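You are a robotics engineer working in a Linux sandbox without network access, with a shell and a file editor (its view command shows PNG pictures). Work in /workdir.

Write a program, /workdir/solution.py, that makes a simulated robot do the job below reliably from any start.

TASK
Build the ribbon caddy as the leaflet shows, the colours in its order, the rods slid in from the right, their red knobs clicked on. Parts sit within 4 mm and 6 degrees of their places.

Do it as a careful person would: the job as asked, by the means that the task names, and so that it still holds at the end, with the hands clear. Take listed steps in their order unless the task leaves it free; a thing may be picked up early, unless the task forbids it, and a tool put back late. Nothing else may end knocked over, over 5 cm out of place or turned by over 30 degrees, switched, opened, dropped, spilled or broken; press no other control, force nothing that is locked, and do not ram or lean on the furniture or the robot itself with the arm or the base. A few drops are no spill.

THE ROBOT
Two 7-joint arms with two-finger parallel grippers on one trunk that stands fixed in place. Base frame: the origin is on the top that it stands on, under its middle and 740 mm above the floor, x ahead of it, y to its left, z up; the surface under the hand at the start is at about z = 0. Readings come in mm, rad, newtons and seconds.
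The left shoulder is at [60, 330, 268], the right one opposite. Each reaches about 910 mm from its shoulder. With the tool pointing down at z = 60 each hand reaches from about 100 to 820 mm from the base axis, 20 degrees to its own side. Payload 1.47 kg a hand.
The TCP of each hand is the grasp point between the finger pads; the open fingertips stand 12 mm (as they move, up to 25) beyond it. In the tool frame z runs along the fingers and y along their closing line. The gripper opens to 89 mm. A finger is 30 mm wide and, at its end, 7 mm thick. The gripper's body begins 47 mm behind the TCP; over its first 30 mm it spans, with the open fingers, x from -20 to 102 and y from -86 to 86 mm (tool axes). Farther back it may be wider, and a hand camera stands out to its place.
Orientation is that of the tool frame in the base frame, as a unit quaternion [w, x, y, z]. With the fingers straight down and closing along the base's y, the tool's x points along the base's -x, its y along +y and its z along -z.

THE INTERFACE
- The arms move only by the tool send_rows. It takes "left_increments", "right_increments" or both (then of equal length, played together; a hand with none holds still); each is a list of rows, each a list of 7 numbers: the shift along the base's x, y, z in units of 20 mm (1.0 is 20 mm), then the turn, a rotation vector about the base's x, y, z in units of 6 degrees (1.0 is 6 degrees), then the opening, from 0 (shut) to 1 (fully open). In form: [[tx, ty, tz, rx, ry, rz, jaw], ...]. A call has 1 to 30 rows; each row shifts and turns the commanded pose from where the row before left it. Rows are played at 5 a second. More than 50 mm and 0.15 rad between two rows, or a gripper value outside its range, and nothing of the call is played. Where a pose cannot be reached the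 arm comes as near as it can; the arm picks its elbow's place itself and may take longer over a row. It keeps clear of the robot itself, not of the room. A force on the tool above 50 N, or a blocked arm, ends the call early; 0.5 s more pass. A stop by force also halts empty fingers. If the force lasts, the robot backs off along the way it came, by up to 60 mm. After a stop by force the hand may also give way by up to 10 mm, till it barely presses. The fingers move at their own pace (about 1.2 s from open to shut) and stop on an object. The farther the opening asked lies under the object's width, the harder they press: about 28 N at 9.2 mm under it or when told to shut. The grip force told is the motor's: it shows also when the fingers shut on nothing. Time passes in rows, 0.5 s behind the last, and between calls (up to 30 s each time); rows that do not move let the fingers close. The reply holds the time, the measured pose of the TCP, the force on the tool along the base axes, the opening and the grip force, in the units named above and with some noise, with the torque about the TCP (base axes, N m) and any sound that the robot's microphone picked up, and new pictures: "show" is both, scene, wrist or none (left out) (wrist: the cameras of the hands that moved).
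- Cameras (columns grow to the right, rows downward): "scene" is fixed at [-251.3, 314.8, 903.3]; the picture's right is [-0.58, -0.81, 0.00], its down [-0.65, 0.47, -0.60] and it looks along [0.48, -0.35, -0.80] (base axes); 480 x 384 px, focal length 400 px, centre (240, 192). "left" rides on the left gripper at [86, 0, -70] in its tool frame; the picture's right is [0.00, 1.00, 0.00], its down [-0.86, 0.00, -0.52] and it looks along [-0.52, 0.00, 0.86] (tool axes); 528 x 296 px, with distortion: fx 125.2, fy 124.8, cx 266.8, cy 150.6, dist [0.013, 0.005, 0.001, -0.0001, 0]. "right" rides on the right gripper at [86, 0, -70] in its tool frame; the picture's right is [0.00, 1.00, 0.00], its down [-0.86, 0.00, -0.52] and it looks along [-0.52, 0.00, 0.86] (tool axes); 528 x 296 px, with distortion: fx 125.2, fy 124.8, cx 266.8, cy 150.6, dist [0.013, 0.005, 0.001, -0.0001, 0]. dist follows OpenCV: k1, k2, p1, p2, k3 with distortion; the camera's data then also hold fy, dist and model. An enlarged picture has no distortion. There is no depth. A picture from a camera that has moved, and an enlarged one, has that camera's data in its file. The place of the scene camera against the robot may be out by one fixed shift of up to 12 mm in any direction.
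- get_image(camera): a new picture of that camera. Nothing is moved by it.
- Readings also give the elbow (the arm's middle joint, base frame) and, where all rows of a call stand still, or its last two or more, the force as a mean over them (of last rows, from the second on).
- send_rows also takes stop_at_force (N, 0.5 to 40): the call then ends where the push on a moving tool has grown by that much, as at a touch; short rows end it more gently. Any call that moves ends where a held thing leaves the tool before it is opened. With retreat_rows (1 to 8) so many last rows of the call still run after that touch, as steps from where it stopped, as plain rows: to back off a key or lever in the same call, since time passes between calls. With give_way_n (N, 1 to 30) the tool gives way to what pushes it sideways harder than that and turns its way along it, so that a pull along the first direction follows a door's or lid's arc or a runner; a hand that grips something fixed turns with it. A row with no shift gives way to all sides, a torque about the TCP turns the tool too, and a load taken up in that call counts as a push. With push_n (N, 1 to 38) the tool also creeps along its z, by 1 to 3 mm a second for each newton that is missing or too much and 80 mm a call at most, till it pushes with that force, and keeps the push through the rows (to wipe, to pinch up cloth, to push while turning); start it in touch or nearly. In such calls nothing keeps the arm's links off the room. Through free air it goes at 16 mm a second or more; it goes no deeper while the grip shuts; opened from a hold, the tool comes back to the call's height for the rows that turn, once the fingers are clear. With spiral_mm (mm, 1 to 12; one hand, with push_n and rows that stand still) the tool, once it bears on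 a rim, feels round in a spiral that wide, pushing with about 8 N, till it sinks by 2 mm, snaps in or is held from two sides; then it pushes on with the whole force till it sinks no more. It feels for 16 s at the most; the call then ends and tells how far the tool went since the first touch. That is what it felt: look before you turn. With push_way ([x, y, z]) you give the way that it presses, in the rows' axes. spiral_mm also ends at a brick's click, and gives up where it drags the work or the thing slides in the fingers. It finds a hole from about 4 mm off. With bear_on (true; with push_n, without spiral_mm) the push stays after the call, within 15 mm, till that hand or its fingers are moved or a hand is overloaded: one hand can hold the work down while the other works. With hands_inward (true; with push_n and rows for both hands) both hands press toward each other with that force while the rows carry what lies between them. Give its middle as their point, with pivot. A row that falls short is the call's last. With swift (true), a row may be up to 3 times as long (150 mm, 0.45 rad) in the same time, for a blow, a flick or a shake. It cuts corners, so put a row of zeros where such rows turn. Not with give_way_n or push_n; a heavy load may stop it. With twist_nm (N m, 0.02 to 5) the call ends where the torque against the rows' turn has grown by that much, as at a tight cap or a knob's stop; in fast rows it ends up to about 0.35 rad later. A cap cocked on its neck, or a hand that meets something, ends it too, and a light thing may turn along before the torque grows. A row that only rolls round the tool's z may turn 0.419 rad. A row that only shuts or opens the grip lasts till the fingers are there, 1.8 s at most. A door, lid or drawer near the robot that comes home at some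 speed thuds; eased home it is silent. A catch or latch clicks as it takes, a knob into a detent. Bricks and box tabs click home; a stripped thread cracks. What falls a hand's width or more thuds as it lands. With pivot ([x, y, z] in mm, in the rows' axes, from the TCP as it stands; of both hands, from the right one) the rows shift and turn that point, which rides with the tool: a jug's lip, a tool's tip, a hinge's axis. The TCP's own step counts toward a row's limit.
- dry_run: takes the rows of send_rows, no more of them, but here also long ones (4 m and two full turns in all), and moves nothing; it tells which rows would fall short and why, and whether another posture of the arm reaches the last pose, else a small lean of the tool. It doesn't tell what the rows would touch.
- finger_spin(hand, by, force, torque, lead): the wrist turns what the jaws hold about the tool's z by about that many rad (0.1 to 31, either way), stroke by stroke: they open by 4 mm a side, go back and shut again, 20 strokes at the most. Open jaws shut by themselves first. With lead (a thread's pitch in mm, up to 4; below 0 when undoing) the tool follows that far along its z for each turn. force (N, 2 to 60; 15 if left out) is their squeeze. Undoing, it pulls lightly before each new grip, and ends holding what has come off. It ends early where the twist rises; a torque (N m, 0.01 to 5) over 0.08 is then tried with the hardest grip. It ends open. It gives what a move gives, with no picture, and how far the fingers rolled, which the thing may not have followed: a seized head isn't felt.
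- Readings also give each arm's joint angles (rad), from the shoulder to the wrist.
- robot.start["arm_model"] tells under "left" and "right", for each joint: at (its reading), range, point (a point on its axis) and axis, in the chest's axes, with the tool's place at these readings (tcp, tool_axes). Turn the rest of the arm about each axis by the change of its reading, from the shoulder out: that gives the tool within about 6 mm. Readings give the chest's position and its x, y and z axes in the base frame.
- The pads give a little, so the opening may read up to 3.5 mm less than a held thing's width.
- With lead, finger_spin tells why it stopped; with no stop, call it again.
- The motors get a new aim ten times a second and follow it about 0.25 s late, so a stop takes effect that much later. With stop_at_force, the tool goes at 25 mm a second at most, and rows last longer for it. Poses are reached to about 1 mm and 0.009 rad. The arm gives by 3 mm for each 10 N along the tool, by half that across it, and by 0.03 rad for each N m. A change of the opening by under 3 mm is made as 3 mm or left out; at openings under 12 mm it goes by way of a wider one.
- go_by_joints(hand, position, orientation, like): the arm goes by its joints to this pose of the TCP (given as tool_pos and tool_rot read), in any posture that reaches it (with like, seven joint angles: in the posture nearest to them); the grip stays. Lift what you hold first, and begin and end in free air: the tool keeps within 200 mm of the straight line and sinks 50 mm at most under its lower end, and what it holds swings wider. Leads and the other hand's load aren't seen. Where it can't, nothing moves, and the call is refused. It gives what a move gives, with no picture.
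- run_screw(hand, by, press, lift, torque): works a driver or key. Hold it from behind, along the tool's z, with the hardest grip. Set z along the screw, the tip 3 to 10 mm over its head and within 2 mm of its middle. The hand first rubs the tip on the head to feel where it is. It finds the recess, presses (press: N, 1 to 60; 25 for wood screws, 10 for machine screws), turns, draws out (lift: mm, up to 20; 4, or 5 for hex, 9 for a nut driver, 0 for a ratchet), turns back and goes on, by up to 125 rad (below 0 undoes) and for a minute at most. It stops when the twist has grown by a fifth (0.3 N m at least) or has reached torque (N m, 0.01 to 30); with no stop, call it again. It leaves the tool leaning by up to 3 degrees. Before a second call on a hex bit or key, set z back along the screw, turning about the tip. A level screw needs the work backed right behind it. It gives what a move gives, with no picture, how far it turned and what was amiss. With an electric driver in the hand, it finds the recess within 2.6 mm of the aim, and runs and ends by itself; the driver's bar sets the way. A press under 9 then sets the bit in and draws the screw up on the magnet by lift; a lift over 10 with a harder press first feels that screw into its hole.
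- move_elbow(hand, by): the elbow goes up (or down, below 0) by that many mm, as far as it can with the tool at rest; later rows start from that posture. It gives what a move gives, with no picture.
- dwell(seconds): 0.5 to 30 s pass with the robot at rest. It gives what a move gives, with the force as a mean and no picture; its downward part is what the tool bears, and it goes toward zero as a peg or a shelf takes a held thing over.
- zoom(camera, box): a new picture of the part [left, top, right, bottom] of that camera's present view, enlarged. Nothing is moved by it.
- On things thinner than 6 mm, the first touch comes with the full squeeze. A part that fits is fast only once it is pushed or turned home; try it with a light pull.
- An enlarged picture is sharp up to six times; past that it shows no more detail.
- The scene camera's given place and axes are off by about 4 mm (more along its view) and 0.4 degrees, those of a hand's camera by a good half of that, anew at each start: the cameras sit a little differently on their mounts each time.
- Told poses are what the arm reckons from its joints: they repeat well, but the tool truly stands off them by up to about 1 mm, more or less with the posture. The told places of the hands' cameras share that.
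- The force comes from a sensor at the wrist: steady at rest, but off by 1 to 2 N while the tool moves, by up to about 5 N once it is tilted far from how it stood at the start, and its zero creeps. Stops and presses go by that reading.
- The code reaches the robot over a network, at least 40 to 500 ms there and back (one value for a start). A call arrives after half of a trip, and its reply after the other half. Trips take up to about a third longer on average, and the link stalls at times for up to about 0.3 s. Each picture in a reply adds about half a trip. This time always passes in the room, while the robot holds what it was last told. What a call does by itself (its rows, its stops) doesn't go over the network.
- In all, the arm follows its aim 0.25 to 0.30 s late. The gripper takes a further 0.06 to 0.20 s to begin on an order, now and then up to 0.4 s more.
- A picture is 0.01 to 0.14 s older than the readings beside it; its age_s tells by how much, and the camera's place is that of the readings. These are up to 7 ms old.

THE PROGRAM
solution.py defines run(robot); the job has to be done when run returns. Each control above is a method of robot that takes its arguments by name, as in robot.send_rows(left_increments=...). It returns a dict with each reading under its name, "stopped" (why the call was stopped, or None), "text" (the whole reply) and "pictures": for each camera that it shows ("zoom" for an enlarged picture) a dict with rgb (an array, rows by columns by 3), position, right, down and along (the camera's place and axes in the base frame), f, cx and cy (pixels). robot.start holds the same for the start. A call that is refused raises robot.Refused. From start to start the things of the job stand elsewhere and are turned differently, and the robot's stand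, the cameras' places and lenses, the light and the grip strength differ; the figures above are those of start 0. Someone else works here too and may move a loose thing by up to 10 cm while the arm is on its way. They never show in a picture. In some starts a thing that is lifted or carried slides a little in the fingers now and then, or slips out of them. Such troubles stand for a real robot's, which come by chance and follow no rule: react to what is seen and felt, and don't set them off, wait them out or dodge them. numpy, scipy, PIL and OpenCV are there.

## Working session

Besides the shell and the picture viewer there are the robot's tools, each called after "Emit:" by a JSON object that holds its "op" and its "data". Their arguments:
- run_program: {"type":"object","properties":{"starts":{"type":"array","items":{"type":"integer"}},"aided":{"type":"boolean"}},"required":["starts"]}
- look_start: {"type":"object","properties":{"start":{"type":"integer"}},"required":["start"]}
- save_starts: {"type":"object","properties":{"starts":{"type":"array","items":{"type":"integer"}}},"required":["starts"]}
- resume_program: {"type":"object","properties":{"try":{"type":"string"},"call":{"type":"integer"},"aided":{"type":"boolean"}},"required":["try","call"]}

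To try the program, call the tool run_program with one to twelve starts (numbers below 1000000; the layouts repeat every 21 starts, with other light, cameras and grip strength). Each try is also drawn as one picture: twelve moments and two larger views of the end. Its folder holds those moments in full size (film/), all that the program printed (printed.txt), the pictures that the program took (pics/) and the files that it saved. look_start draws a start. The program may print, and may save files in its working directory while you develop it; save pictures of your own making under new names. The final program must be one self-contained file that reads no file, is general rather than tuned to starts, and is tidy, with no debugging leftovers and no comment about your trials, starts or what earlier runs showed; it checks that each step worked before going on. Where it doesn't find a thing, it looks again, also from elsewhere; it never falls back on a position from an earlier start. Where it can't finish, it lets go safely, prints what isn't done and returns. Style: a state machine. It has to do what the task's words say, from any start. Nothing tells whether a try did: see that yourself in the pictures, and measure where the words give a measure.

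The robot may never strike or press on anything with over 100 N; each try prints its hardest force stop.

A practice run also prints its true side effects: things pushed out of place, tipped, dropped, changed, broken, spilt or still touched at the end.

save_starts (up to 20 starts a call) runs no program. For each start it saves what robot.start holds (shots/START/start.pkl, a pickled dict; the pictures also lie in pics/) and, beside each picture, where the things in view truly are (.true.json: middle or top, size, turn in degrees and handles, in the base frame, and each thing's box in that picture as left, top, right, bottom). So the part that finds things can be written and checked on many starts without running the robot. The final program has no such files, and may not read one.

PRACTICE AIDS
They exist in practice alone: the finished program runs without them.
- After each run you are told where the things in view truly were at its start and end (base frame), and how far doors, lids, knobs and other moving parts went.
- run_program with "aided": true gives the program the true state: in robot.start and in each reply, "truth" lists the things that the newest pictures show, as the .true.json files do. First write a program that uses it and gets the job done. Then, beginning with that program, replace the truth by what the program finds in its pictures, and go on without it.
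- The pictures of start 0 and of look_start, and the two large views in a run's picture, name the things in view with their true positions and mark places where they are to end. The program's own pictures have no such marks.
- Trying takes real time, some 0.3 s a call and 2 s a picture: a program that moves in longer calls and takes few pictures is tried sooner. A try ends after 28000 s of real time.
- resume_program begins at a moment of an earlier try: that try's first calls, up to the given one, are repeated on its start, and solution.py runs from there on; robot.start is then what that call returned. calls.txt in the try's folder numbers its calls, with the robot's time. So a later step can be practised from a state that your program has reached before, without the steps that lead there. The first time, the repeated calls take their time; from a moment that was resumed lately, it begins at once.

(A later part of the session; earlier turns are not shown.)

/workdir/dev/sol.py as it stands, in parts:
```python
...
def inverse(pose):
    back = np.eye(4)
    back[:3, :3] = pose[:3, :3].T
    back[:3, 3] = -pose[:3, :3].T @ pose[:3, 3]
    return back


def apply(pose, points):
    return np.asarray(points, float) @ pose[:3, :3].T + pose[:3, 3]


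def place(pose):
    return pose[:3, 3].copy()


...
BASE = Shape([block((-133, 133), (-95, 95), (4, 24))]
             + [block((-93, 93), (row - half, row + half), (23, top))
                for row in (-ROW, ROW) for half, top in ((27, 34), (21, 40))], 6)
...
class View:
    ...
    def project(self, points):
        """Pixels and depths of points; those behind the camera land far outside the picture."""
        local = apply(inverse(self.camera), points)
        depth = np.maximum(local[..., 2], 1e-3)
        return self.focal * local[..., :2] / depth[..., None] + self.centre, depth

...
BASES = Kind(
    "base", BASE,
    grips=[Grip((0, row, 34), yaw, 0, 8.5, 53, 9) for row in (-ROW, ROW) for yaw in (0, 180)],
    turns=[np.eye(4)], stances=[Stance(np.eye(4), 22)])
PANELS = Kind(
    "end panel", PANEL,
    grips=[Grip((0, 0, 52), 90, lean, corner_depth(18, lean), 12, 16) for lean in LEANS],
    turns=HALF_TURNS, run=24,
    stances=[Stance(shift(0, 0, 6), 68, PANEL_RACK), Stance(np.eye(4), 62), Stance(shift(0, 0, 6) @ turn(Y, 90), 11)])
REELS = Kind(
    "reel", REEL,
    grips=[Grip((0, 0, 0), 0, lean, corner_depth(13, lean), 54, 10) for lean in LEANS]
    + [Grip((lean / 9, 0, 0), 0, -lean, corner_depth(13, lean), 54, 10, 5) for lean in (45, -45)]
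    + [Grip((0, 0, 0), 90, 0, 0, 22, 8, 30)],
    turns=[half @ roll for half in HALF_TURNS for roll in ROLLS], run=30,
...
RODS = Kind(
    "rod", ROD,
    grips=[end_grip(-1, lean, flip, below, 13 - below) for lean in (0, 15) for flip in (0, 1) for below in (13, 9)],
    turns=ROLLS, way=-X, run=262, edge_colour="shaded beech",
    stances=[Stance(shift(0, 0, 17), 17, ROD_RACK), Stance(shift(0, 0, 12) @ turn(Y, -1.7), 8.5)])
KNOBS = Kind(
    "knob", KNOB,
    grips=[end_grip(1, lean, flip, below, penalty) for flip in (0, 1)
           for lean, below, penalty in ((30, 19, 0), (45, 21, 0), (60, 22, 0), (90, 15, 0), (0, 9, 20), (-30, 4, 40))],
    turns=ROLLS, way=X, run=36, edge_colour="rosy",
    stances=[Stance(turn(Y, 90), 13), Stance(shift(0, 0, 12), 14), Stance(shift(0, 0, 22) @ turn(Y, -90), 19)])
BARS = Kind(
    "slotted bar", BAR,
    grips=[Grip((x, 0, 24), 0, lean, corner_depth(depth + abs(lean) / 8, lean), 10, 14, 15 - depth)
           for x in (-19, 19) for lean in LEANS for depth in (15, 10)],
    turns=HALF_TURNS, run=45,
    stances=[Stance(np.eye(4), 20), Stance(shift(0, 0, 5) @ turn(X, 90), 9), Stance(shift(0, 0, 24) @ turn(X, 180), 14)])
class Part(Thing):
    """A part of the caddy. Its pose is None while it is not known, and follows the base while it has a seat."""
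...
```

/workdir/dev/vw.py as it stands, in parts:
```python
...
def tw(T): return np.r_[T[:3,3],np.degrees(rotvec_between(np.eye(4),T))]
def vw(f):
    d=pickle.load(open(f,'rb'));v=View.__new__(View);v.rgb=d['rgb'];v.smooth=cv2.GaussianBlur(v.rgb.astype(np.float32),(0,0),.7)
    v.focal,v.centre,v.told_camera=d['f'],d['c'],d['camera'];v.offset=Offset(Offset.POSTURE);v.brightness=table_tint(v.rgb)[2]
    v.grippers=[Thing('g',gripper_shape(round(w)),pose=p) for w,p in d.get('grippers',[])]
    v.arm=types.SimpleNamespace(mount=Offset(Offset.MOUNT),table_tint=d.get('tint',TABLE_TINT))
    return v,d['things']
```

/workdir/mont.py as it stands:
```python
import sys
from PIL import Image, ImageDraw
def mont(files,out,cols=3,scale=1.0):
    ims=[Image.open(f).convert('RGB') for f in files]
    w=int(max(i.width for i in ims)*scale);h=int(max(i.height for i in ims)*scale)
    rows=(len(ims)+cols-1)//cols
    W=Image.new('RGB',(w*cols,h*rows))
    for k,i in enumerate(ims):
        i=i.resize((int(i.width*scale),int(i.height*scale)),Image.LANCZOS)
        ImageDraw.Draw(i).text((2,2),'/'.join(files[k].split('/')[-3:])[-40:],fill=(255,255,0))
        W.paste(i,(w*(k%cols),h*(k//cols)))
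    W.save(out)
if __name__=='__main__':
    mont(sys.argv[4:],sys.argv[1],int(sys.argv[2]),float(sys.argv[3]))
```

```bash
cd /workdir && cut -c1-220 runs/029_start0/log.txt | awk '/PLAN knob/{f=1} f' | grep -v "^\[.*\(CHOOSE\|APPROACH\|CARRY\)\|cpu [0-9]*$" | head -190
```

```text
  PLAN knob [ 252. -539.   11.] -> spot [360.  50.   0.] right grip 9 slant 0/0 [-0.83 -0.14  0.    2.91 -0.    0.37  0.5 ] [ 0.9   0.38  0.    2.19 -0.    0.57  0.38]
   confirm knob 0.98 fill 0.94 [-0.01  0.4  -0.01 -0.7   0.    0.  ] d 121
   confirm knob 1.00 fill 0.95 [-0.01  0.38 -0.01  0.03 -0.    0.  ] d 122
[571 1058s] GRASP
   feel right 8 N short -0.0 off [ 0.68 -0.06  0.02 -0.16 -0.02 -0.13] F [-0.4  0.1  0.1] w 37.8
[580 1081s] SET_DOWN
   feel right 5 N short 11.9 off [ -0.98  -0.2  -11.92   0.08  -0.12  -0.14] F [-0.3 -0.2  0.9] w 24.2
   confirm knob 0.90 fill 0.92 [ 0.    0.61 -1.19 -0.22  0.    0.  ] d 123
  PLAN knob [359.  51.  11.] -> back knob [343. -15.  54.] left grip 2 slant 30/61 [ 0.66  0.18  0.    2.51 -2.31  0.09 -0.71] [ 0.29  0.69  0.    2.64 -1.04 -1.16 -0.49]
   confirm knob 1.00 fill 0.90 [ 0.02 -0.02  3.39  0.39 -0.    0.  ] d 124
   confirm knob 1.00 fill 0.95 [-0.01 -0.82  1.27  0.09 -0.    0.  ] d 125
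[595 1111s] GRASP
   feel left 8 N short 0.2 off [ 0.13  0.62 -0.22  0.56 -0.04  0.09] F [-0.5  0.7  0.1] w 37.4
   REFUSED go_by_joints it found no way there; nothing moved [ 0.11  0.37  0.    2.73 -1.32 -1.06 -0.25]
[603 1128s] ALIGN
   confirm base 0.97 fill 0.71 [ 1.35 -0.54  0.14 -0.    0.   -0.18] d 126
   feel left 6 N short 0.5 off [ 0.68  1.23 -0.56  0.06 -0.07 -0.04] F [-0.6  0.4  0. ] w 24.2
   slide search cpu 7 [-0.7   1.62  3.15  0.03 -0.04  0.01]
   measure base 0.96 [-1.88 -0.86 -1.07  0.07  0.08  0.08] part 0.87 fill 0.92 [-1.   -1.26  0.42  0.   -0.06  0.03] rel [-152.45   38.24   57.18] d [127, 128, 129, 130]
[612 1138s] FIT_KNOB
   feel right 5 N short -0.2 off [ 0.08 -0.16  0.22 -0.08 -0.08  0.02] F [ 0.  -0.2 -0.2] w 0.0
   feel right 4 N short 0.4 off [ 0.37  0.34  0.03  0.   -0.    0.1 ] F [ 1.2 -2.   0.4] w 0.0
   feel left 10 N short 3.7 off [-1.9  -0.99 -3.2   0.11 -0.33 -0.41] F [-0.8  7.1  0.2] w 24.2
[627 1178s] CLICK_KNOB
   feel right 5 N short 0.2 off [ 0.48 -0.05 -0.18  0.08  0.24  0.02] F [-0.1 -0.1 -0.2] w 0.0
   feel left 5 N short -0.4 off [-0.4  -0.35  0.36 -0.24 -0.08  0.02] F [-0.4  0.8  0.3] w 0.0
   feel right 4 N short 0.5 off [ 0.47  0.54 -0.07  0.16  0.32  0.02] F [ 0.  -2.6  0.4] w 0.0
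   TEXT 646 send_rows  ['heard: snap']
[653 1227s] VERIFY
   measure base 1.00 [ 0.45  0.22  0.75 -0.05  0.01  0.24] part 1.00 fill 1.00 [-0.61 -0.53  0.05  0.01 -0.11 -0.29] rel [-115.91   38.7    51.81] d [131, 132]
   truth end panel [-38.63 -16.67  -7.69] 1.0 0
  PLAN knob [ 162. -529.   11.] -> spot [360.  50.   0.] right grip 2 slant 30/30 [-0.89  0.    0.    2.71 -0.29  0.93 -0.24] [ 0.98  0.71  0.    1.6  -0.17  1.33 -0.25]
   confirm knob 0.89 fill 0.92 [-0.01  0.31 -0.86  0.07 -0.   -0.  ] d 133
   confirm knob 1.00 fill 0.94 [-0.08 -0.4   0.98 -0.17 -0.   -0.  ] d 134
[660 1245s] GRASP
   feel right 8 N short -0.2 off [ 0.03  0.22  0.16  0.43  0.05 -0.06] F [-0.4  0.2  0.8] w 37.8
[670 1266s] SET_DOWN
   feel right 5 N short 12.4 off [ -5.6    0.31 -11.16   0.3   -0.01   0.01] F [-0.3  0.2 -0.2] w 24.2
   confirm knob 1.00 fill 0.88 [ 0.03  1.81  0.68 -0.01  0.   -0.  ] d 135
  PLAN knob [361.  52.  11.] -> front knob [264. -16.  54.] left grip 2 slant 30/61 [ 0.65  0.18  0.    2.5  -2.33  0.09 -0.7 ] [ 0.49  0.71  0.    2.88 -0.8  -1.36 -0.66]
   confirm knob 1.00 fill 0.90 [ 0.03  0.68  2.9   0.4  -0.    0.  ] d 136
   confirm knob 1.00 fill 0.95 [ 0.02 -0.6   0.6   0.16 -0.    0.  ] d 137
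[686 1297s] GRASP
   feel left 8 N short -0.1 off [-0.57 -0.52  0.34  0.33 -0.   -0.03] F [-0.7  0.8  0.4] w 37.8
   REFUSED go_by_joints it found no way there; nothing moved [ 0.21  0.28  0.    3.02 -1.12 -1.13 -0.47]
[694 1313s] ALIGN
   confirm base 0.83 fill 0.77 [ 0.58  0.59  0.07  0.    0.   -0.11] d 138
   feel left 6 N short -0.3 off [-0.11  0.77  0.06  0.18 -0.29  0.08] F [-1.   0.5  0.6] w 24.2
   slide search cpu 7 [-1.8   0.8   5.09  0.03 -8.9   0.02]
   measure base 0.95 [-2.2  -0.47 -0.72  0.03  0.    0.08] part 0.91 fill 0.94 [-0.38 -0.01  1.26 -0.01  0.42 -0.12] rel [-151.71  -40.64   58.98] d [139, 140, 141, 142]
  !! ALIGN the knob has slid in the fingers
[703 1324s] RECOVER
[709 1346s] ALIGN
   confirm base 0.84 fill 0.74 [ 1.93  0.73  0.09  0.    0.   -0.12] d 143
   feel left 6 N short -0.5 off [-0.09  0.08  0.69  0.19  0.21 -0.3 ] F [-1.   0.5  0.5] w 24.2
   slide search cpu 7 [-0.08 -0.1  -1.18 -0.    0.12 -0.02]
   measure base 0.95 [-1.87 -0.54 -0.22 -0.02 -0.01  0.13] part 0.90 fill 0.92 [-0.36 -0.12  1.05  0.01  0.33  0.04] rel [-151.    -39.32   52.12] d [144, 145, 146, 147]
[717 1352s] FIT_KNOB
   feel right 5 N short 0.4 off [ 0.09  0.5  -0.4   0.21  0.06 -0.36] F [-0.3  0.4  0.1] w 0.0
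   feel right 4 N short 0.3 off [ 0.29 -1.14 -0.14 -0.19 -0.12  0.27] F [-0.2 -0.5  0.5] w 0.0
   feel left 10 N short 12.6 off [ -7.62  -0.17 -10.02   0.1    0.21  -0.24] F [-0.9  0.6  1.7] w 24.2
  !! FIT_KNOB the knob missed the rod
[733 1392s] RECOVER
[735 1396s] ALIGN
   confirm base 0.81 fill 0.76 [ 1.86  0.76  0.01  0.    0.   -0.03] d 148
   feel left 6 N short 0.1 off [ 0.05 -0.01 -0.03  0.06  0.03 -0.17] F [-0.8  0.6  0.7] w 24.2
   slide search cpu 6 [ 0.6   0.12 -1.18 -0.01  0.06 -0.02]
   measure base 0.94 [-1.7  -0.78 -0.07  0.02  0.    0.05] part 0.92 fill 0.94 [-0.26 -0.13  0.64  0.    0.36  0.02] rel [-150.83  -38.84   52.1 ] d [149, 150, 151, 152]
[745 1408s] FIT_KNOB
   feel right 5 N short -0.1 off [-0.92 -0.09  0.3   0.09  0.05 -0.08] F [-0.4  0.   0.2] w 0.0
   feel right 4 N short 0.2 off [ 0.24 -0.63 -0.   -0.3  -0.21  0.05] F [-0.3 -0.3  0.3] w 0.0
   feel left 10 N short 11.0 off [-6.16 -0.02 -9.16 -0.11 -0.09 -0.06] F [-0.9  0.4  0.5] w 24.2
  !! FIT_KNOB the knob missed the rod
[761 1446s] RECOVER
[765 1456s] SET_DOWN
   feel left 5 N short 14.3 off [ -8.67  -0.05 -11.33  -0.02  -0.16   0.39] F [-0.7  1.   1.6] w 24.2
   confirm knob 1.00 fill 0.91 [ 0.02 -1.92  3.44  0.85 -0.    0.  ] d 153
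  PLAN knob [363.  48.  11.] -> front knob [264. -15.  53.] left grip 7 slant 45/45 [ 0.22  0.55  0.5   2.89  0.09 -1.02 -0.33] [ 0.85 -0.05  0.    2.77  2.    0.53  0.54]
   confirm knob 1.00 fill 0.99 [ 0.    1.85 -1.97  0.19 -0.   -0.  ] d 154
   confirm knob 1.00 fill 1.00 [-0.02 -0.05  0.07  0.03 -0.   -0.  ] d 155
[775 1475s] GRASP
   feel left 8 N short 0.2 off [-0.13  0.61 -0.31  0.22  0.06 -0.23] F [-0.8  0.8  0.6] w 37.8
[781 1490s] ALIGN
   confirm base 0.96 fill 0.77 [ 0.58 -0.8   0.2  -0.   -0.    0.01] d 156
   feel left 6 N short -0.1 off [-0.15  0.74  0.22 -0.25  0.04  0.3 ] F [-0.8  0.8  0.6] w 24.2
   slide search cpu 6 [-2.07  0.64  2.52 -0.01 -8.65  0.06]
   measure base 0.95 [-0.5   0.7   0.41 -0.03  0.05 -0.  ] part 0.95 fill 0.70 [-0.17  0.12 -0.11  0.01  0.45  0.1 ] rel [-153.08  -37.4    54.05] d [157, 158, 159, 160]
  !! ALIGN the knob has slid in the fingers
[791 1502s] RECOVER
[794 1515s] ALIGN
   confirm base 0.93 fill 0.80 [ 0.67 -0.69  0.15  0.    0.   -0.04] d 161
   feel left 6 N short 0.5 off [-0.7  -0.15 -0.15 -0.12  0.14 -0.13] F [-0.7  0.5  0.8] w 24.2
   slide search cpu 7 [-0.13  0.05 -0.06  0.02  0.44  0.11]
   measure base 0.98 [-0.44  0.72 -0.11  0.03  0.01  0.02] part 0.99 fill 0.50 [-0.16 -0.07 -0.09 -0.    0.37 -0.06] rel [-151.05  -39.16   52.79] d [162, 163, 164, 165]
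[802 1522s] FIT_KNOB
   feel right 5 N short 0.3 off [ 0.22 -0.09 -0.31  0.19  0.14  0.13] F [-0.2  0.1  0.3] w 0.0
   feel right 4 N short -0.3 off [-0.37 -0.64 -0.23  0.21  0.22 -0.36] F [ 0.1 -1.1  0.5] w 0.0
   feel left 10 N short 4.1 off [ 3.44 -0.4  -2.25  0.15  0.18 -0.05] F [-1.1  1.9  1. ] w 24.2
[819 1564s] CLICK_KNOB
   feel right 5 N short 0.6 off [ 0.63 -0.18 -0.73  0.06 -0.27 -0.26] F [-0.4  0.   0.1] w 0.0
   feel left 5 N short -0.5 off [-0.14 -0.28  0.48 -0.16 -0.    0.08] F [-0.6  0.8  0.9] w 0.0
   feel right 4 N short -0.1 off [-0.05 -0.34  0.2  -0.17  0.14 -0.15] F [ 0.4 -0.6  0.5] w 0.0
   TEXT 837 send_rows  ['heard: snap']
[844 1612s] VERIFY
   measure base 1.00 [-0.69  0.07  0.05  0.07 -0.05 -0.05] part 1.00 fill 1.00 [-1.82 -0.99 -0.37 -0.01 -0.06 -0.18] rel [-116.05  -40.1    52.24] d [166, 167]
   truth end panel [ 39.   -16.49  -7.53] 1.0 0
  PLAN slotted bar [455. -25.  11.] -> back bar [ 385. -128.   29.] right grip 15 slant 0/0 [ 0.69  0.42  0.    2.08 -0.    0.64 -0.87] [ 0.6   0.04  0.    2.52  0.    0.58 -0.98]
   confirm slotted bar 0.95 fill 0.80 [-0.09 -0.6   0.06  0.   -0.   -0.19] d 168
   confirm slotted bar 0.97 fill 0.65 [ 0.02  0.14  0.08 -0.   -0.    0.04] d 169
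[855 1627s] GRASP
   feel right 8 N short 0.6 off [ 0.55 -0.57 -0.59  0.24  0.08 -0.11] F [-0.4  0.  -0.2] w 24.2
   TEXT 858 send_rows stopped in row 6 (right hand): the held thing left the tool; the commanded pose is now the measured one []
  !! GRASP the slotted bar slipped out of the fingers
[858 1635s] RECOVER
[859 1638s] SURVEY
[907 1701s] FIND_PARTS
   find slotted bar 14 0.90 [455. -25.  11.] s0 | 0.26 [ 400. -462.    5.] s1
   find slotted bar 2 0.56 [454. -43.  13.] s0
  PLAN slotted bar [454. -43.  13.] -> back bar [ 383. -127.   29.] right grip 15 slant 0/0 [ 0.66  0.39  0.    2.13 -0.    0.62 -0.89] [ 0.6   0.04  0.    2.53  0.    0.58 -0.98]
   confirm slotted bar 0.90 fill 0.91 [ 0.4  -0.1  -0.01 -0.   -0.   -0.04] d 170
   confirm slotted bar 0.89 fill 0.83 [ 0.13  0.14  0.   -0.   -0.   -0.  ] d 171
[918 1732s] GRASP
   feel right 8 N short 0.4 off [ 0.15  0.19 -0.44 -0.17 -0.32 -0.05] F [-0.4  0.1 -0.4] w 24.2
[923 1743s] ALIGN
   confirm base 0.92 fill 0.68 [ 0.33  1.65  0.1   0.   -0.   -0.11] d 172
   feel right 6 N short 0.1 off [ 0.71  0.31 -0.13 -0.11 -0.04 -0.01] F [ 0.1 -0.3 -0.2] w 10.1
   slide search cpu 5 [ 6.13 -0.05  1.62 -0.09  0.02 -0.04]
   measure base 0.97 [-0.26 -0.58 -0.55 -0.06  0.01  0.07] part 0.79 fill 0.85 [ 0.21 -0.02 -1.   -0.08  0.   -0.02] rel [-7.16 79.29 74.29] d [173, 174]
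  !! ALIGN the slotted bar has slid in the fingers
[932 1758s] RECOVER
[934 1772s] SET_DOWN
   feel right 5 N short 13.7 off [  0.34  -0.42 -13.67  -0.16  -0.02  -0.06] F [-0.1 -0.1  0.7] w 10.1
   confirm slotted bar 0.96 fill 0.92 [ 1.88  0.3   0.   -0.    0.    0.11] d 175
  PLAN slotted bar [ 450. -128.   12.] -> back bar [ 384. -128.   29.] right grip 1 slant 0/0 [ 0.44  0.22  0.    2.39 -0.    0.53 -1.13] [ 0.52 -0.02  0.    2.59  0.    0.56 -1.07]
   confirm slotted bar 1.00 fill 0.98 [ 7.11  0.03 -0.04 -0.   -0.   -0.05] d 176
   confirm slotted bar 0.99 fill 0.95 [-0.22 -0.04  0.01  0.    0.    0.  ] d 177
[944 1788s] GRASP
   feel right 8 N short -1.3 off [-0.38 -0.23  1.29  0.32 -0.32 -0.26] F [-0.4  0.1  0. ] w 24.2
[949 1799s] ALIGN
   confirm base 0.92 fill 0.72 [ 0.35  0.72  0.23  0.    0.   -0.11] d 178
   feel right 6 N short 0.3 off [ 0.66 -0.15 -0.31 -0.01 -0.2   0.16] F [-0.2 -0.2 -0.6] w 10.1
   slide search cpu 5 [ 2.16  0.41  3.04 -0.18 -0.09  0.1 ]
   measure base 0.92 [ 0.03 -0.56 -0.3   0.02 -0.02  0.03] part 0.91 fill 0.81 [ 0.23  0.02 -1.06 -0.07  0.02 -0.  ] rel [-3.39 79.35 75.26] d [179, 180]
[955 1804s] LOWER
   feel right 5 N short 18.6 off [ -0.6    0.88 -18.61  -0.48  -0.03   0.15] F [1.3 0.  0.9] w 10.1
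   TEXT 961 send_rows stopped in row 10 (right hand): it sank and bears again, or is held from two sides; the commanded pose is now the measured one ['the right tool went since the first touch: [3.7, -1.1, -3.8]']
  !! LOWER the slotted bar stopped 9 mm short
[962 1828s] RECOVER
[964 1835s] SET_DOWN
   feel right 5 N short 13.9 off [  0.72   0.05 -13.93   0.08  -0.09  -0.25] F [-0.3  0.2  0.2] w 10.1
   confirm slotted bar 0.98 fill 0.98 [-0.91  0.17  0.   -0.    0.    0.26] d 181
  PLAN slotted bar [ 450. -131.   12.] -> back bar [ 384. -128.   29.] right grip 1 slant 0/0 [ 0.51  0.26  0.    2.33 -0.    0.55  2.08] [0.6  0.04 0.   2.52 0.   0.58 2.16]
   confirm slotted bar 0.97 fill 0.78 [ 4.35 -0.48  0.02  0.   -0.   -0.06] d 182
   confirm slotted bar 0.75 fill 0.32 [-0.06  0.07 -0.01 -0.    0.   -0.04] d 183
  !! APPROACH the slotted bar is not where it had been seen
[974 1854s] RECOVER
[975 1857s] SURVEY
[1021 1918s] FIND_PARTS
  PLAN slotted bar [ 450. -128.   12.] -> back bar [ 383. -127.   29.] left grip 15 slant 0/0 [ 0.89  0.72  0.    1.58 -0.    0.85 -0.68] [ 0.97  0.54  0.    1.78 -0.    0.82 -0.58]
   confirm slotted bar 0.98 fill 0.74 [-1.17 -0.48  0.03  0.   -0.   -0.17] d 184
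   confirm slotted bar 0.97 fill 0.44 [-0.16  0.01  0.03  0.   -0.   -0.  ] d 185
[1030 1936s] GRASP
   feel left 8 N short -1.0 off [ 0.29 -0.06  0.96 -0.08  0.08 -0.27] F [-1.1  1.1  0.6] w 24.2
[1035 1948s] ALIGN
   confirm base 0.91 fill 0.79 [ 0.32  1.18  0.2  -0.    0.    0.1 ] d 186
   feel left 6 N short 0.2 off [-0.11 -0.58 -0.2  -0.16  0.02  0.26] F [-1.1  0.9  0.1] w 10.1
   slide search cpu 4 [-0.42  0.06  3.54  0.02  0.07  0.13]
   measure base 0.91 [ 0.22  0.23 -0.5  -0.   -0.07 -0.18] part 0.90 fill 0.80 [ 0.11 -0.02 -0.76  0.03  0.01  0.01] rel [-0.97 79.2  76.28] d [187, 188]
[1043 1959s] LOWER
   feel left 5 N short 18.2 off [  0.43  -0.73 -18.24  -0.12  -0.13   0.03] F [-0.4  1.5  0.8] w 10.1
   TEXT 1049 send_rows stopped in row 10 (left hand): it sank and bears again, or is held from two sides; the commanded pose is now the measured one ['the left tool went since the first touch: [1.8, -0.3, -8.2]']
  !! LOWER the slotted bar stopped 6 mm short
[1050 1984s] RECOVER
[1054 1995s] SET_DOWN
   feel left 5 N short 14.5 off [  0.09   0.22 -14.5   -0.28   0.12  -0.21] F [-1.5  0.4  2.3] w 10.1
   confirm slotted bar 1.00 fill 0.99 [-0.36  0.46  0.08 -0.   -0.    0.37] d 189
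  PLAN slotted bar [421. 159.  13.] -> back bar [ 384. -128.   29.] left grip 15 slant 0/0 [ 0.48  0.16  0.    2.48 -0.    0.5  -1.09] [ 0.97  0.55  0.    1.77  0.    0.82 -0.59]
   confirm slotted bar 0.99 fill 0.98 [-0.3  -0.37  0.1  -0.    0.   -0.11] d 190
   confirm slotted bar 1.00 fill 0.94 [-0.13 -0.33  0.11  0.    0.    0.02] d 191
[1064 2014s] GRASP
   feel left 8 N short -0.8 off [ 0.08 -0.12  0.78 -0.   -0.    0.08] F [-1.2  0.9  0.3] w 24.2
[1069 2027s] ALIGN
   confirm base 0.91 fill 0.81 [-0.27 -0.59  0.19  0.    0.    0.35] d 192
   feel left 6 N short 0.5 off [ 0.79 -0.01 -0.5  -0.08  0.03  0.06] F [-1.2  0.7  0. ] w 10.1
   slide search cpu 5 [0.15 0.06 1.67 0.06 0.03 0.33]
   measure base 0.97 [ 0.01  0.37 -0.23 -0.    0.   -0.26] part 0.99 fill 0.74 [-0.05 -0.03 -0.75  0.07  0.03  0.04] rel [ 1.3  80.24 74.45] d [193, 194]
[1075 2033s] LOWER
   feel left 5 N short 5.6 off [-0.11  0.02 -5.64  0.05 -0.03 -0.21] F [-0.9  0.6  0.7] w 10.1
[1082 2053s] VERIFY
   measure base 0.94 [-0.05  0.46  0.1  -0.06 -0.02 -0.11] part 0.99 fill 0.96 [ 0.71 -0.23  0.57  0.05  0.64  0.01] rel [ 0.61 79.29 28.55] d [195, 196]
```

```bash
cd /workdir && R=runs/029_start0; python3 mont.py /tmp/m.png 2 0.55 $R/d021.jpg $R/d022.jpg $R/d029.jpg $R/d031.jpg $R/d173.jpg $R/d174.jpg $R/d179.jpg $R/d180.jpg; python3 -c "
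import cv2;print(cv2.imread('$R/d021.jpg').shape)"
```

```text
(592, 1056, 3)
```

View /tmp/m.png

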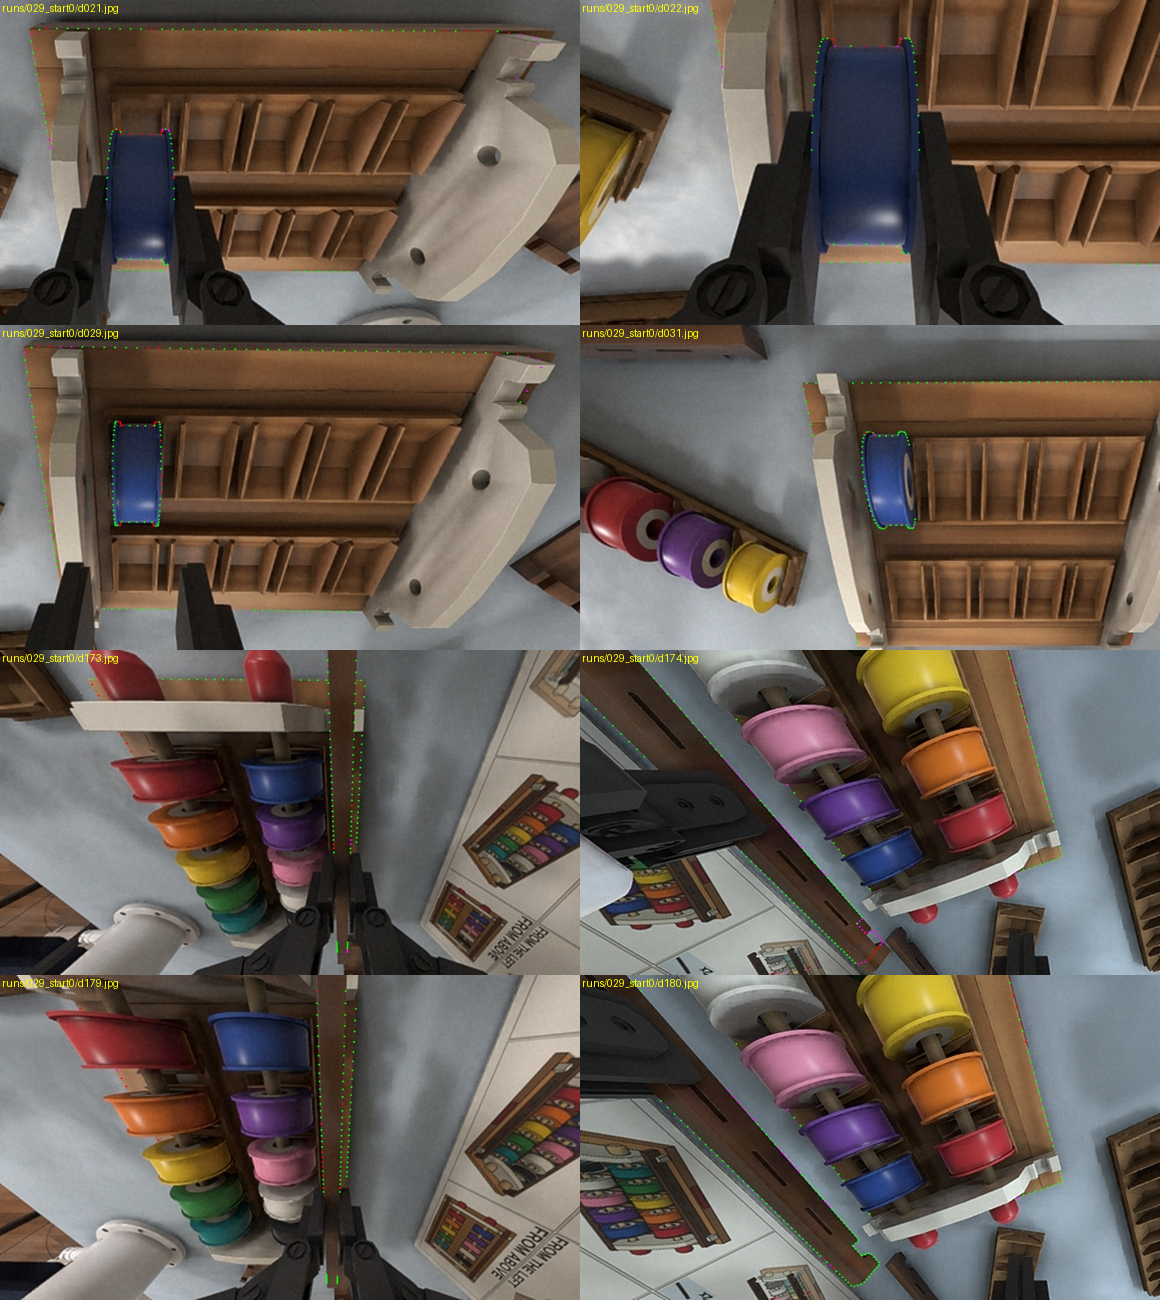

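```bash
cd /workdir && cat dev/vw.py dev/ld.py; cat > /tmp/t1.py <<'E'
exec(open('/workdir/dev/vw.py').read())
v,things=vw('runs/029_start0/d029.pkl')
b=things[0]
im=cv2.resize(v.rgb[...,::-1],None,fx=3,fy=3,interpolation=cv2.INTER_CUBIC)
for p in v.project(apply(b.pose,BASE.points))[0]: cv2.circle(im,tuple(np.round((p+.5)*3-.5).astype(int)),1,(0,255,0),-1)
print(apply(inverse(b.pose),place(v.camera)))
cv2.imwrite('/tmp/m.png',im)
E
python3 /tmp/t1.py
```

```text
import sys,pickle,types;sys.path.insert(0,'/workdir/dev')
import sol
from sol import *
np.set_printoptions(precision=2,suppress=True,linewidth=200)
def tw(T): return np.r_[T[:3,3],np.degrees(rotvec_between(np.eye(4),T))]
def vw(f):
    d=pickle.load(open(f,'rb'));v=View.__new__(View);v.rgb=d['rgb'];v.smooth=cv2.GaussianBlur(v.rgb.astype(np.float32),(0,0),.7)
    v.focal,v.centre,v.told_camera=d['f'],d['c'],d['camera'];v.offset=Offset(Offset.POSTURE);v.brightness=table_tint(v.rgb)[2]
    v.grippers=[Thing('g',gripper_shape(round(w)),pose=p) for w,p in d.get('grippers',[])]
    v.arm=types.SimpleNamespace(mount=Offset(Offset.MOUNT),table_tint=d.get('tint',TABLE_TINT))
    return v,d['things']
import sys,os,runpy,pickle,glob
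os.makedirs('/tmp/ld',exist_ok=True);_c=os.getcwd();os.chdir('/tmp/ld')
exec(open('/workdir/dev/sol.py').read());exec(open('/workdir/dev/trace.py').read());os.chdir(_c);LOG=sys.stdout
def ld(f): return restore(f,None)[0]Traceback (most recent call last):
  File "/tmp/t1.py", line 5, in <module>
    for p in v.project(apply(b.pose,BASE.points))[0]: cv2.circle(im,tuple(np.round((p+.5)*3-.5).astype(int)),1,(0,255,0),-1)
                             ^^^^^^
AttributeError: 'tuple' object has no attribute 'pose'
```

View /tmp/m.png

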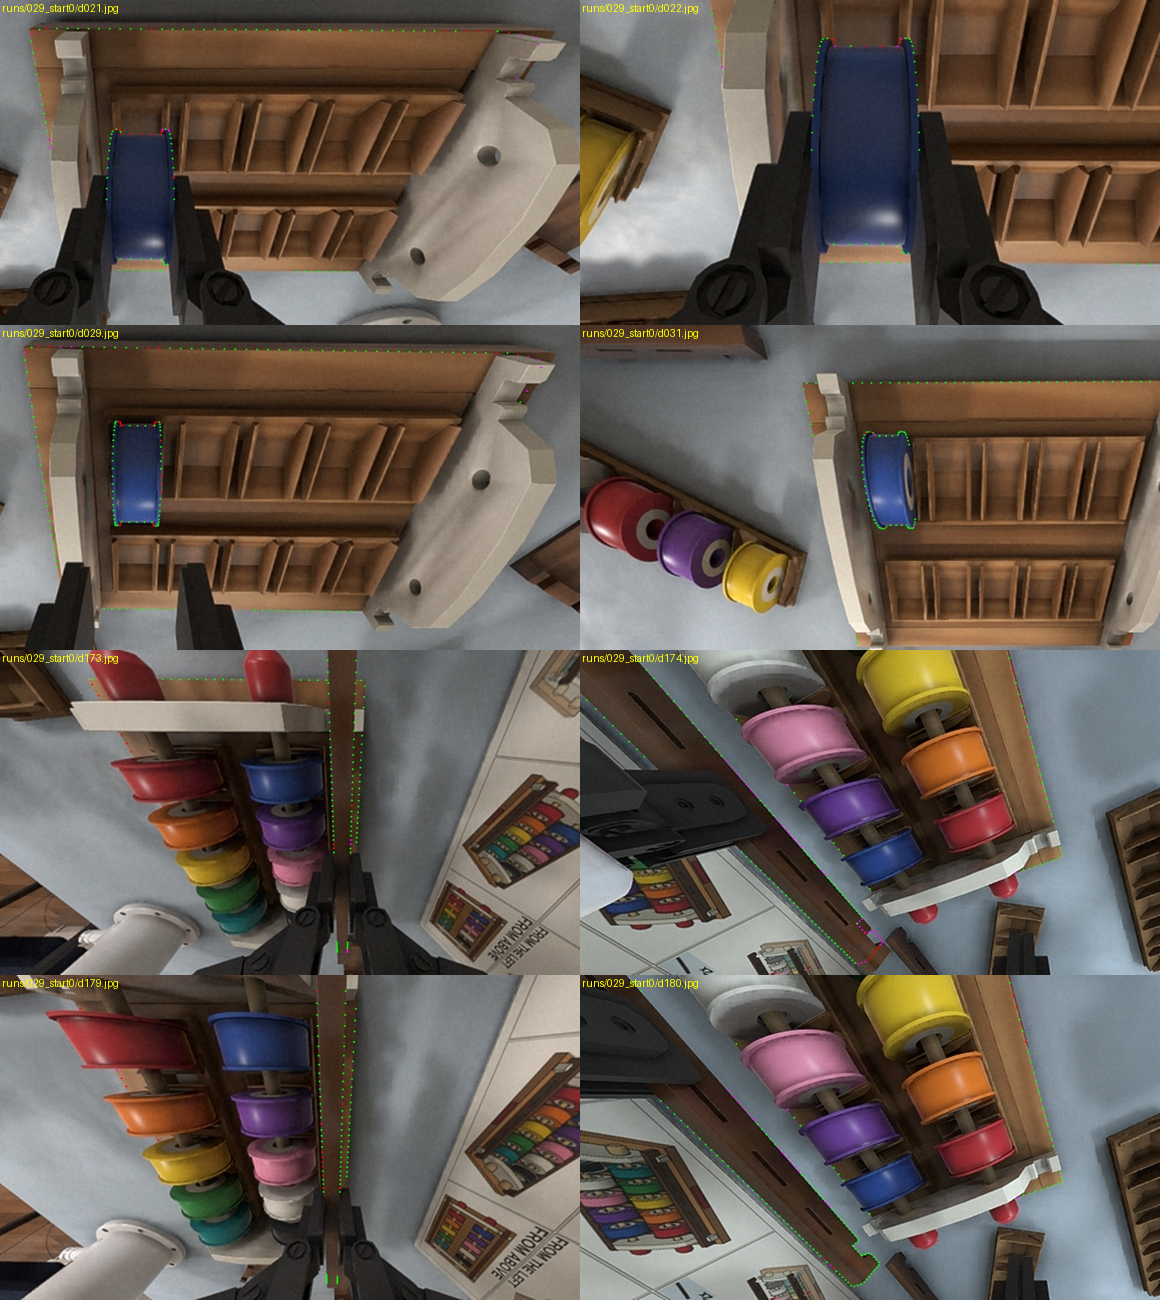

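```bash
cd /workdir && cat >> dev/vw.py <<'E'
KINDS={k.name:k for k in (BASES,PANELS,REELS,RODS,KNOBS,BARS)}
def mk(things): return [Part(KINDS['reel' if 'reel' in n else n],c,p) for n,c,p in things]
def wire(v,things,k=3,gain=1.0):
    im=cv2.resize(np.clip(v.rgb[...,::-1]*gain,0,255).astype(np.uint8),None,fx=k,fy=k,interpolation=cv2.INTER_CUBIC)
    for b in things:
        for p in np.clip(v.project(apply(b.pose,b.shape.points))[0],-9,3000): cv2.circle(im,tuple(np.round((p+.5)*k-.5).astype(int)),1,(0,255,0),-1)
    return im
E
cat > /tmp/t1.py <<'E'
exec(open('/workdir/dev/vw.py').read())
v,things=vw('runs/029_start0/d029.pkl')
b=mk(things)[0]
print(apply(inverse(b.pose),place(v.camera)),tw(b.pose))
cv2.imwrite('/tmp/m.png',wire(v,[b],3,1.5))
E
python3 /tmp/t1.py
```

```text
[-74.46 135.07 226.79] [ 299.85 -130.12   -0.51    0.07   -0.08  -89.68]
```

View /tmp/m.png

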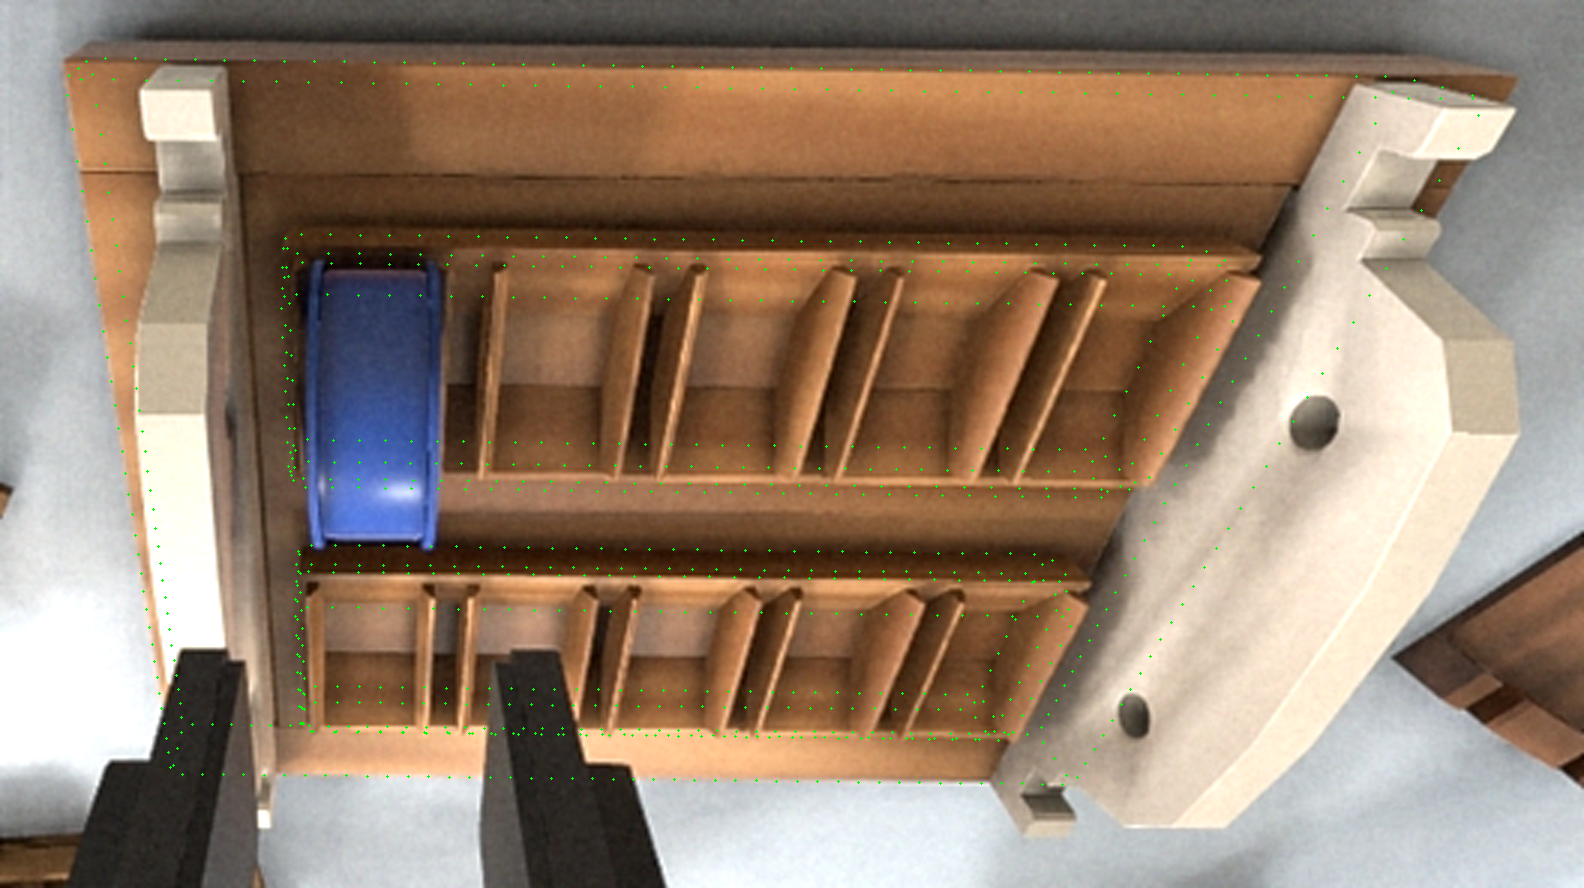

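```bash
cd /workdir && cut -c1-220 runs/029_start0/log.txt | awk '/^\[1082/{f=1} f' | head -32; ls runs/029_start0/*.pkl | grep -v "/d[0-9]" | tail -16; for s in 8 10; do grep -B6 -A14 -m1 '!!' runs/029_start$s/log.txt | cut -c1-200; done
```

```text
[1082 2053s] VERIFY
   measure base 0.94 [-0.05  0.46  0.1  -0.06 -0.02 -0.11] part 0.99 fill 0.96 [ 0.71 -0.23  0.57  0.05  0.64  0.01] rel [ 0.61 79.29 28.55] d [195, 196]
   truth slotted bar [-0.64  0.49 -0.82] -89.0 0
[1084 2053s] CHOOSE
  PLAN slotted bar [390. 380.  12.] -> front bar [ 225. -129.   29.] left grip 15 slant 0/0 [-0.14  0.02  0.    2.67 -0.    0.45 -0.14] [ 1.24  0.35  0.    2.09  0.    0.7  -0.32]
[1084 2053s] APPROACH
   confirm slotted bar 1.00 fill 0.95 [ 0.46  0.22  0.07 -0.    0.   -0.05] d 197
   confirm slotted bar 0.98 fill 0.93 [ 0.07 -0.22  0.08  0.    0.    0.01] d 198
[1089 2062s] GRASP
   feel left 8 N short -0.4 off [-0.16  0.27  0.45 -0.23  0.23 -0.12] F [-1.2  1.1  0.3] w 24.2
   TEXT 1093 send_rows stopped in row 3 (left hand): the held thing left the tool; the commanded pose is now the measured one []
  !! GRASP the slotted bar slipped out of the fingers
[1093 2070s] RECOVER
[1094 2072s] SURVEY
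   find base 14 0.56 [ 303. -128.   22.] s0 | 0.13 [ 338. -432.   22.] s0
   find base 2 0.04 [ 316. -119.   22.] s0
  !! SURVEY the base was not found
   cpu 7
[1146 2142s] RECOVER
[1146 2142s] SURVEY
   find base 14 0.55 [ 303. -128.   22.] s0 | 0.12 [ 338. -432.   22.] s0
   find base 2 0.06 [ 316. -120.   22.] s0
  !! SURVEY the base was not found
   cpu 6
[1198 2215s] RECOVER
[1198 2215s] SURVEY
   find base 14 0.53 [ 303. -128.   22.] s0 | 0.10 [ 338. -432.   22.] s0
   find base 2 0.04 [ 316. -120.   22.] s0
  !! SURVEY the base was not found
   cpu 7
[1250 2289s] RECOVER
[1250 2289s] SURVEY
runs/029_start0/s1051_CHOOSE.pkl
runs/029_start0/s1059_CHOOSE.pkl
runs/029_start0/s1069_ALIGN.pkl
runs/029_start0/s1084_CHOOSE.pkl
runs/029_start0/s1093_RECOVER.pkl
runs/029_start0/s1146_RECOVER.pkl
runs/029_start0/s1198_RECOVER.pkl
runs/029_start0/s1250_RECOVER.pkl
runs/029_start0/s1302_RECOVER.pkl
runs/029_start0/s1354_RECOVER.pkl
runs/029_start0/s1406_RECOVER.pkl
runs/029_start0/s1458_RECOVER.pkl
runs/029_start0/s1510_RECOVER.pkl
runs/029_start0/s1562_RECOVER.pkl
runs/029_start0/s1614_RECOVER.pkl
runs/029_start0/s1666_RECOVER.pkl
   truth satin ribbon reel [ 0.11 -1.01  0.18] 172.0 90
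[190 333s] CHOOSE
  PLAN pink reel [184. 412.  31.] -> pink reel [266.  79.  51.] left grip 2 slant 21/15 [-0.14  0.17  0.    2.65  2.84 -0.66  2.08] [ 0.84 -0.22  0.    2.88  0.58  0.37  1.73]
[190 333s] APPROACH
   confirm pink reel 0.71 fill 0.48 [-0.22  0.2   0.   -0.    0.   -0.56] d 29
   confirm pink reel 0.73 fill 0.34 [-0.42 -0.18  0.03  0.    0.    0.25] d 30
  !! APPROACH the pink reel is not where it had been seen
[197 346s] RECOVER
[198 348s] SURVEY
[245 409s] FIND_PARTS
[245 409s] CHOOSE
  PLAN pink reel [184. 412.  32.] -> pink reel [267.  79.  51.] left grip 1 slant 21/15 [-0.14  0.17  0.    2.65  2.85 -0.67 -1.06] [ 0.84 -0.22  0.    2.87  0.58  0.37 -1.41]
[245 409s] APPROACH
   confirm pink reel 0.84 fill 0.99 [ 0.41  0.54  0.05  0.   -0.   -0.58] d 31
   confirm pink reel 0.83 fill 0.99 [-0.39 -0.16  0.04 -0.   -0.    0.03] d 32
[252 423s] GRASP
   feel left 8 N short -0.2 off [-0.71 -0.22  0.04 -0.13  0.19  0.02] F [ 0.1 -0.6  0.6] w 63.5
[256 433s] CARRY
   REFUSED go_by_joints it found no way there; nothing moved [ 0.3  -0.29  0.    2.65  1.62 -0.14 -1.2 ]
   REFUSED go_by_joints it found no way there; nothing moved [ 0.77 -0.53  0.    2.8   0.32  0.74 -1.17]
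[267 450s] ALIGN
   measure base 0.97 [-0.19 -0.17  0.14  0.01 -0.01  0.  ] part 0.92 fill 0.99 [ 0.24 -0.02  1.01  0.03 -0.02 -0.21] rel [  0.43 -38.84  51.88] d [72, 73]
   truth satin ribbon reel [-0.13 -0.74  0.31] 3.0 90
[364 746s] CHOOSE
  PLAN green reel [167. 464.  31.] -> green reel [236.  27.  51.] left grip 0 slant 15/0 [-0.77 -0.46  0.    3.08 -0.17  0.77 -1.91] [ 1.04 -0.06  0.    2.67  0.    0.53 -0.53]
[364 746s] APPROACH
   confirm green reel 0.23 fill 0.95 [ -0.81 -10.36  -0.03  -0.     0.    -9.23] d 74
  !! APPROACH the green reel is not where it had been seen
[368 755s] RECOVER
[368 755s] SURVEY
[412 822s] FIND_PARTS
[412 822s] CHOOSE
  PLAN green reel [156. 458.  31.] -> green reel [236.  26.  51.] left grip 1 slant 15/15 [-1.28  0.1   0.    2.67 -2.87 -0.6   0.38] [ 1.06 -0.15  0.    2.84  0.53  0.26 -1.02]
[412 822s] APPROACH
   confirm green reel 0.81 fill 0.97 [-0.08 -0.45  0.01 -0.   -0.    0.14] d 75
   confirm green reel 0.84 fill 0.98 [-0.06  0.27  0.04 -0.   -0.   -0.04] d 76
[419 838s] GRASP
   feel left 8 N short -0.0 off [-0.63 -0.16 -0.07  0.08  0.08 -0.18] F [-0.4 -0.1  0.2] w 63.6
[423 848s] CARRY
   REFUSED go_by_joints it found no way there; nothing moved [ 0.26 -0.37 -0.03  2.71 -0.82  0.09 -0.35]
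[431 866s] ALIGN
   confirm base 0.99 fill 0.91 [-0.24 -0.48  0.02 -0.   -0.    0.05] d 77
```

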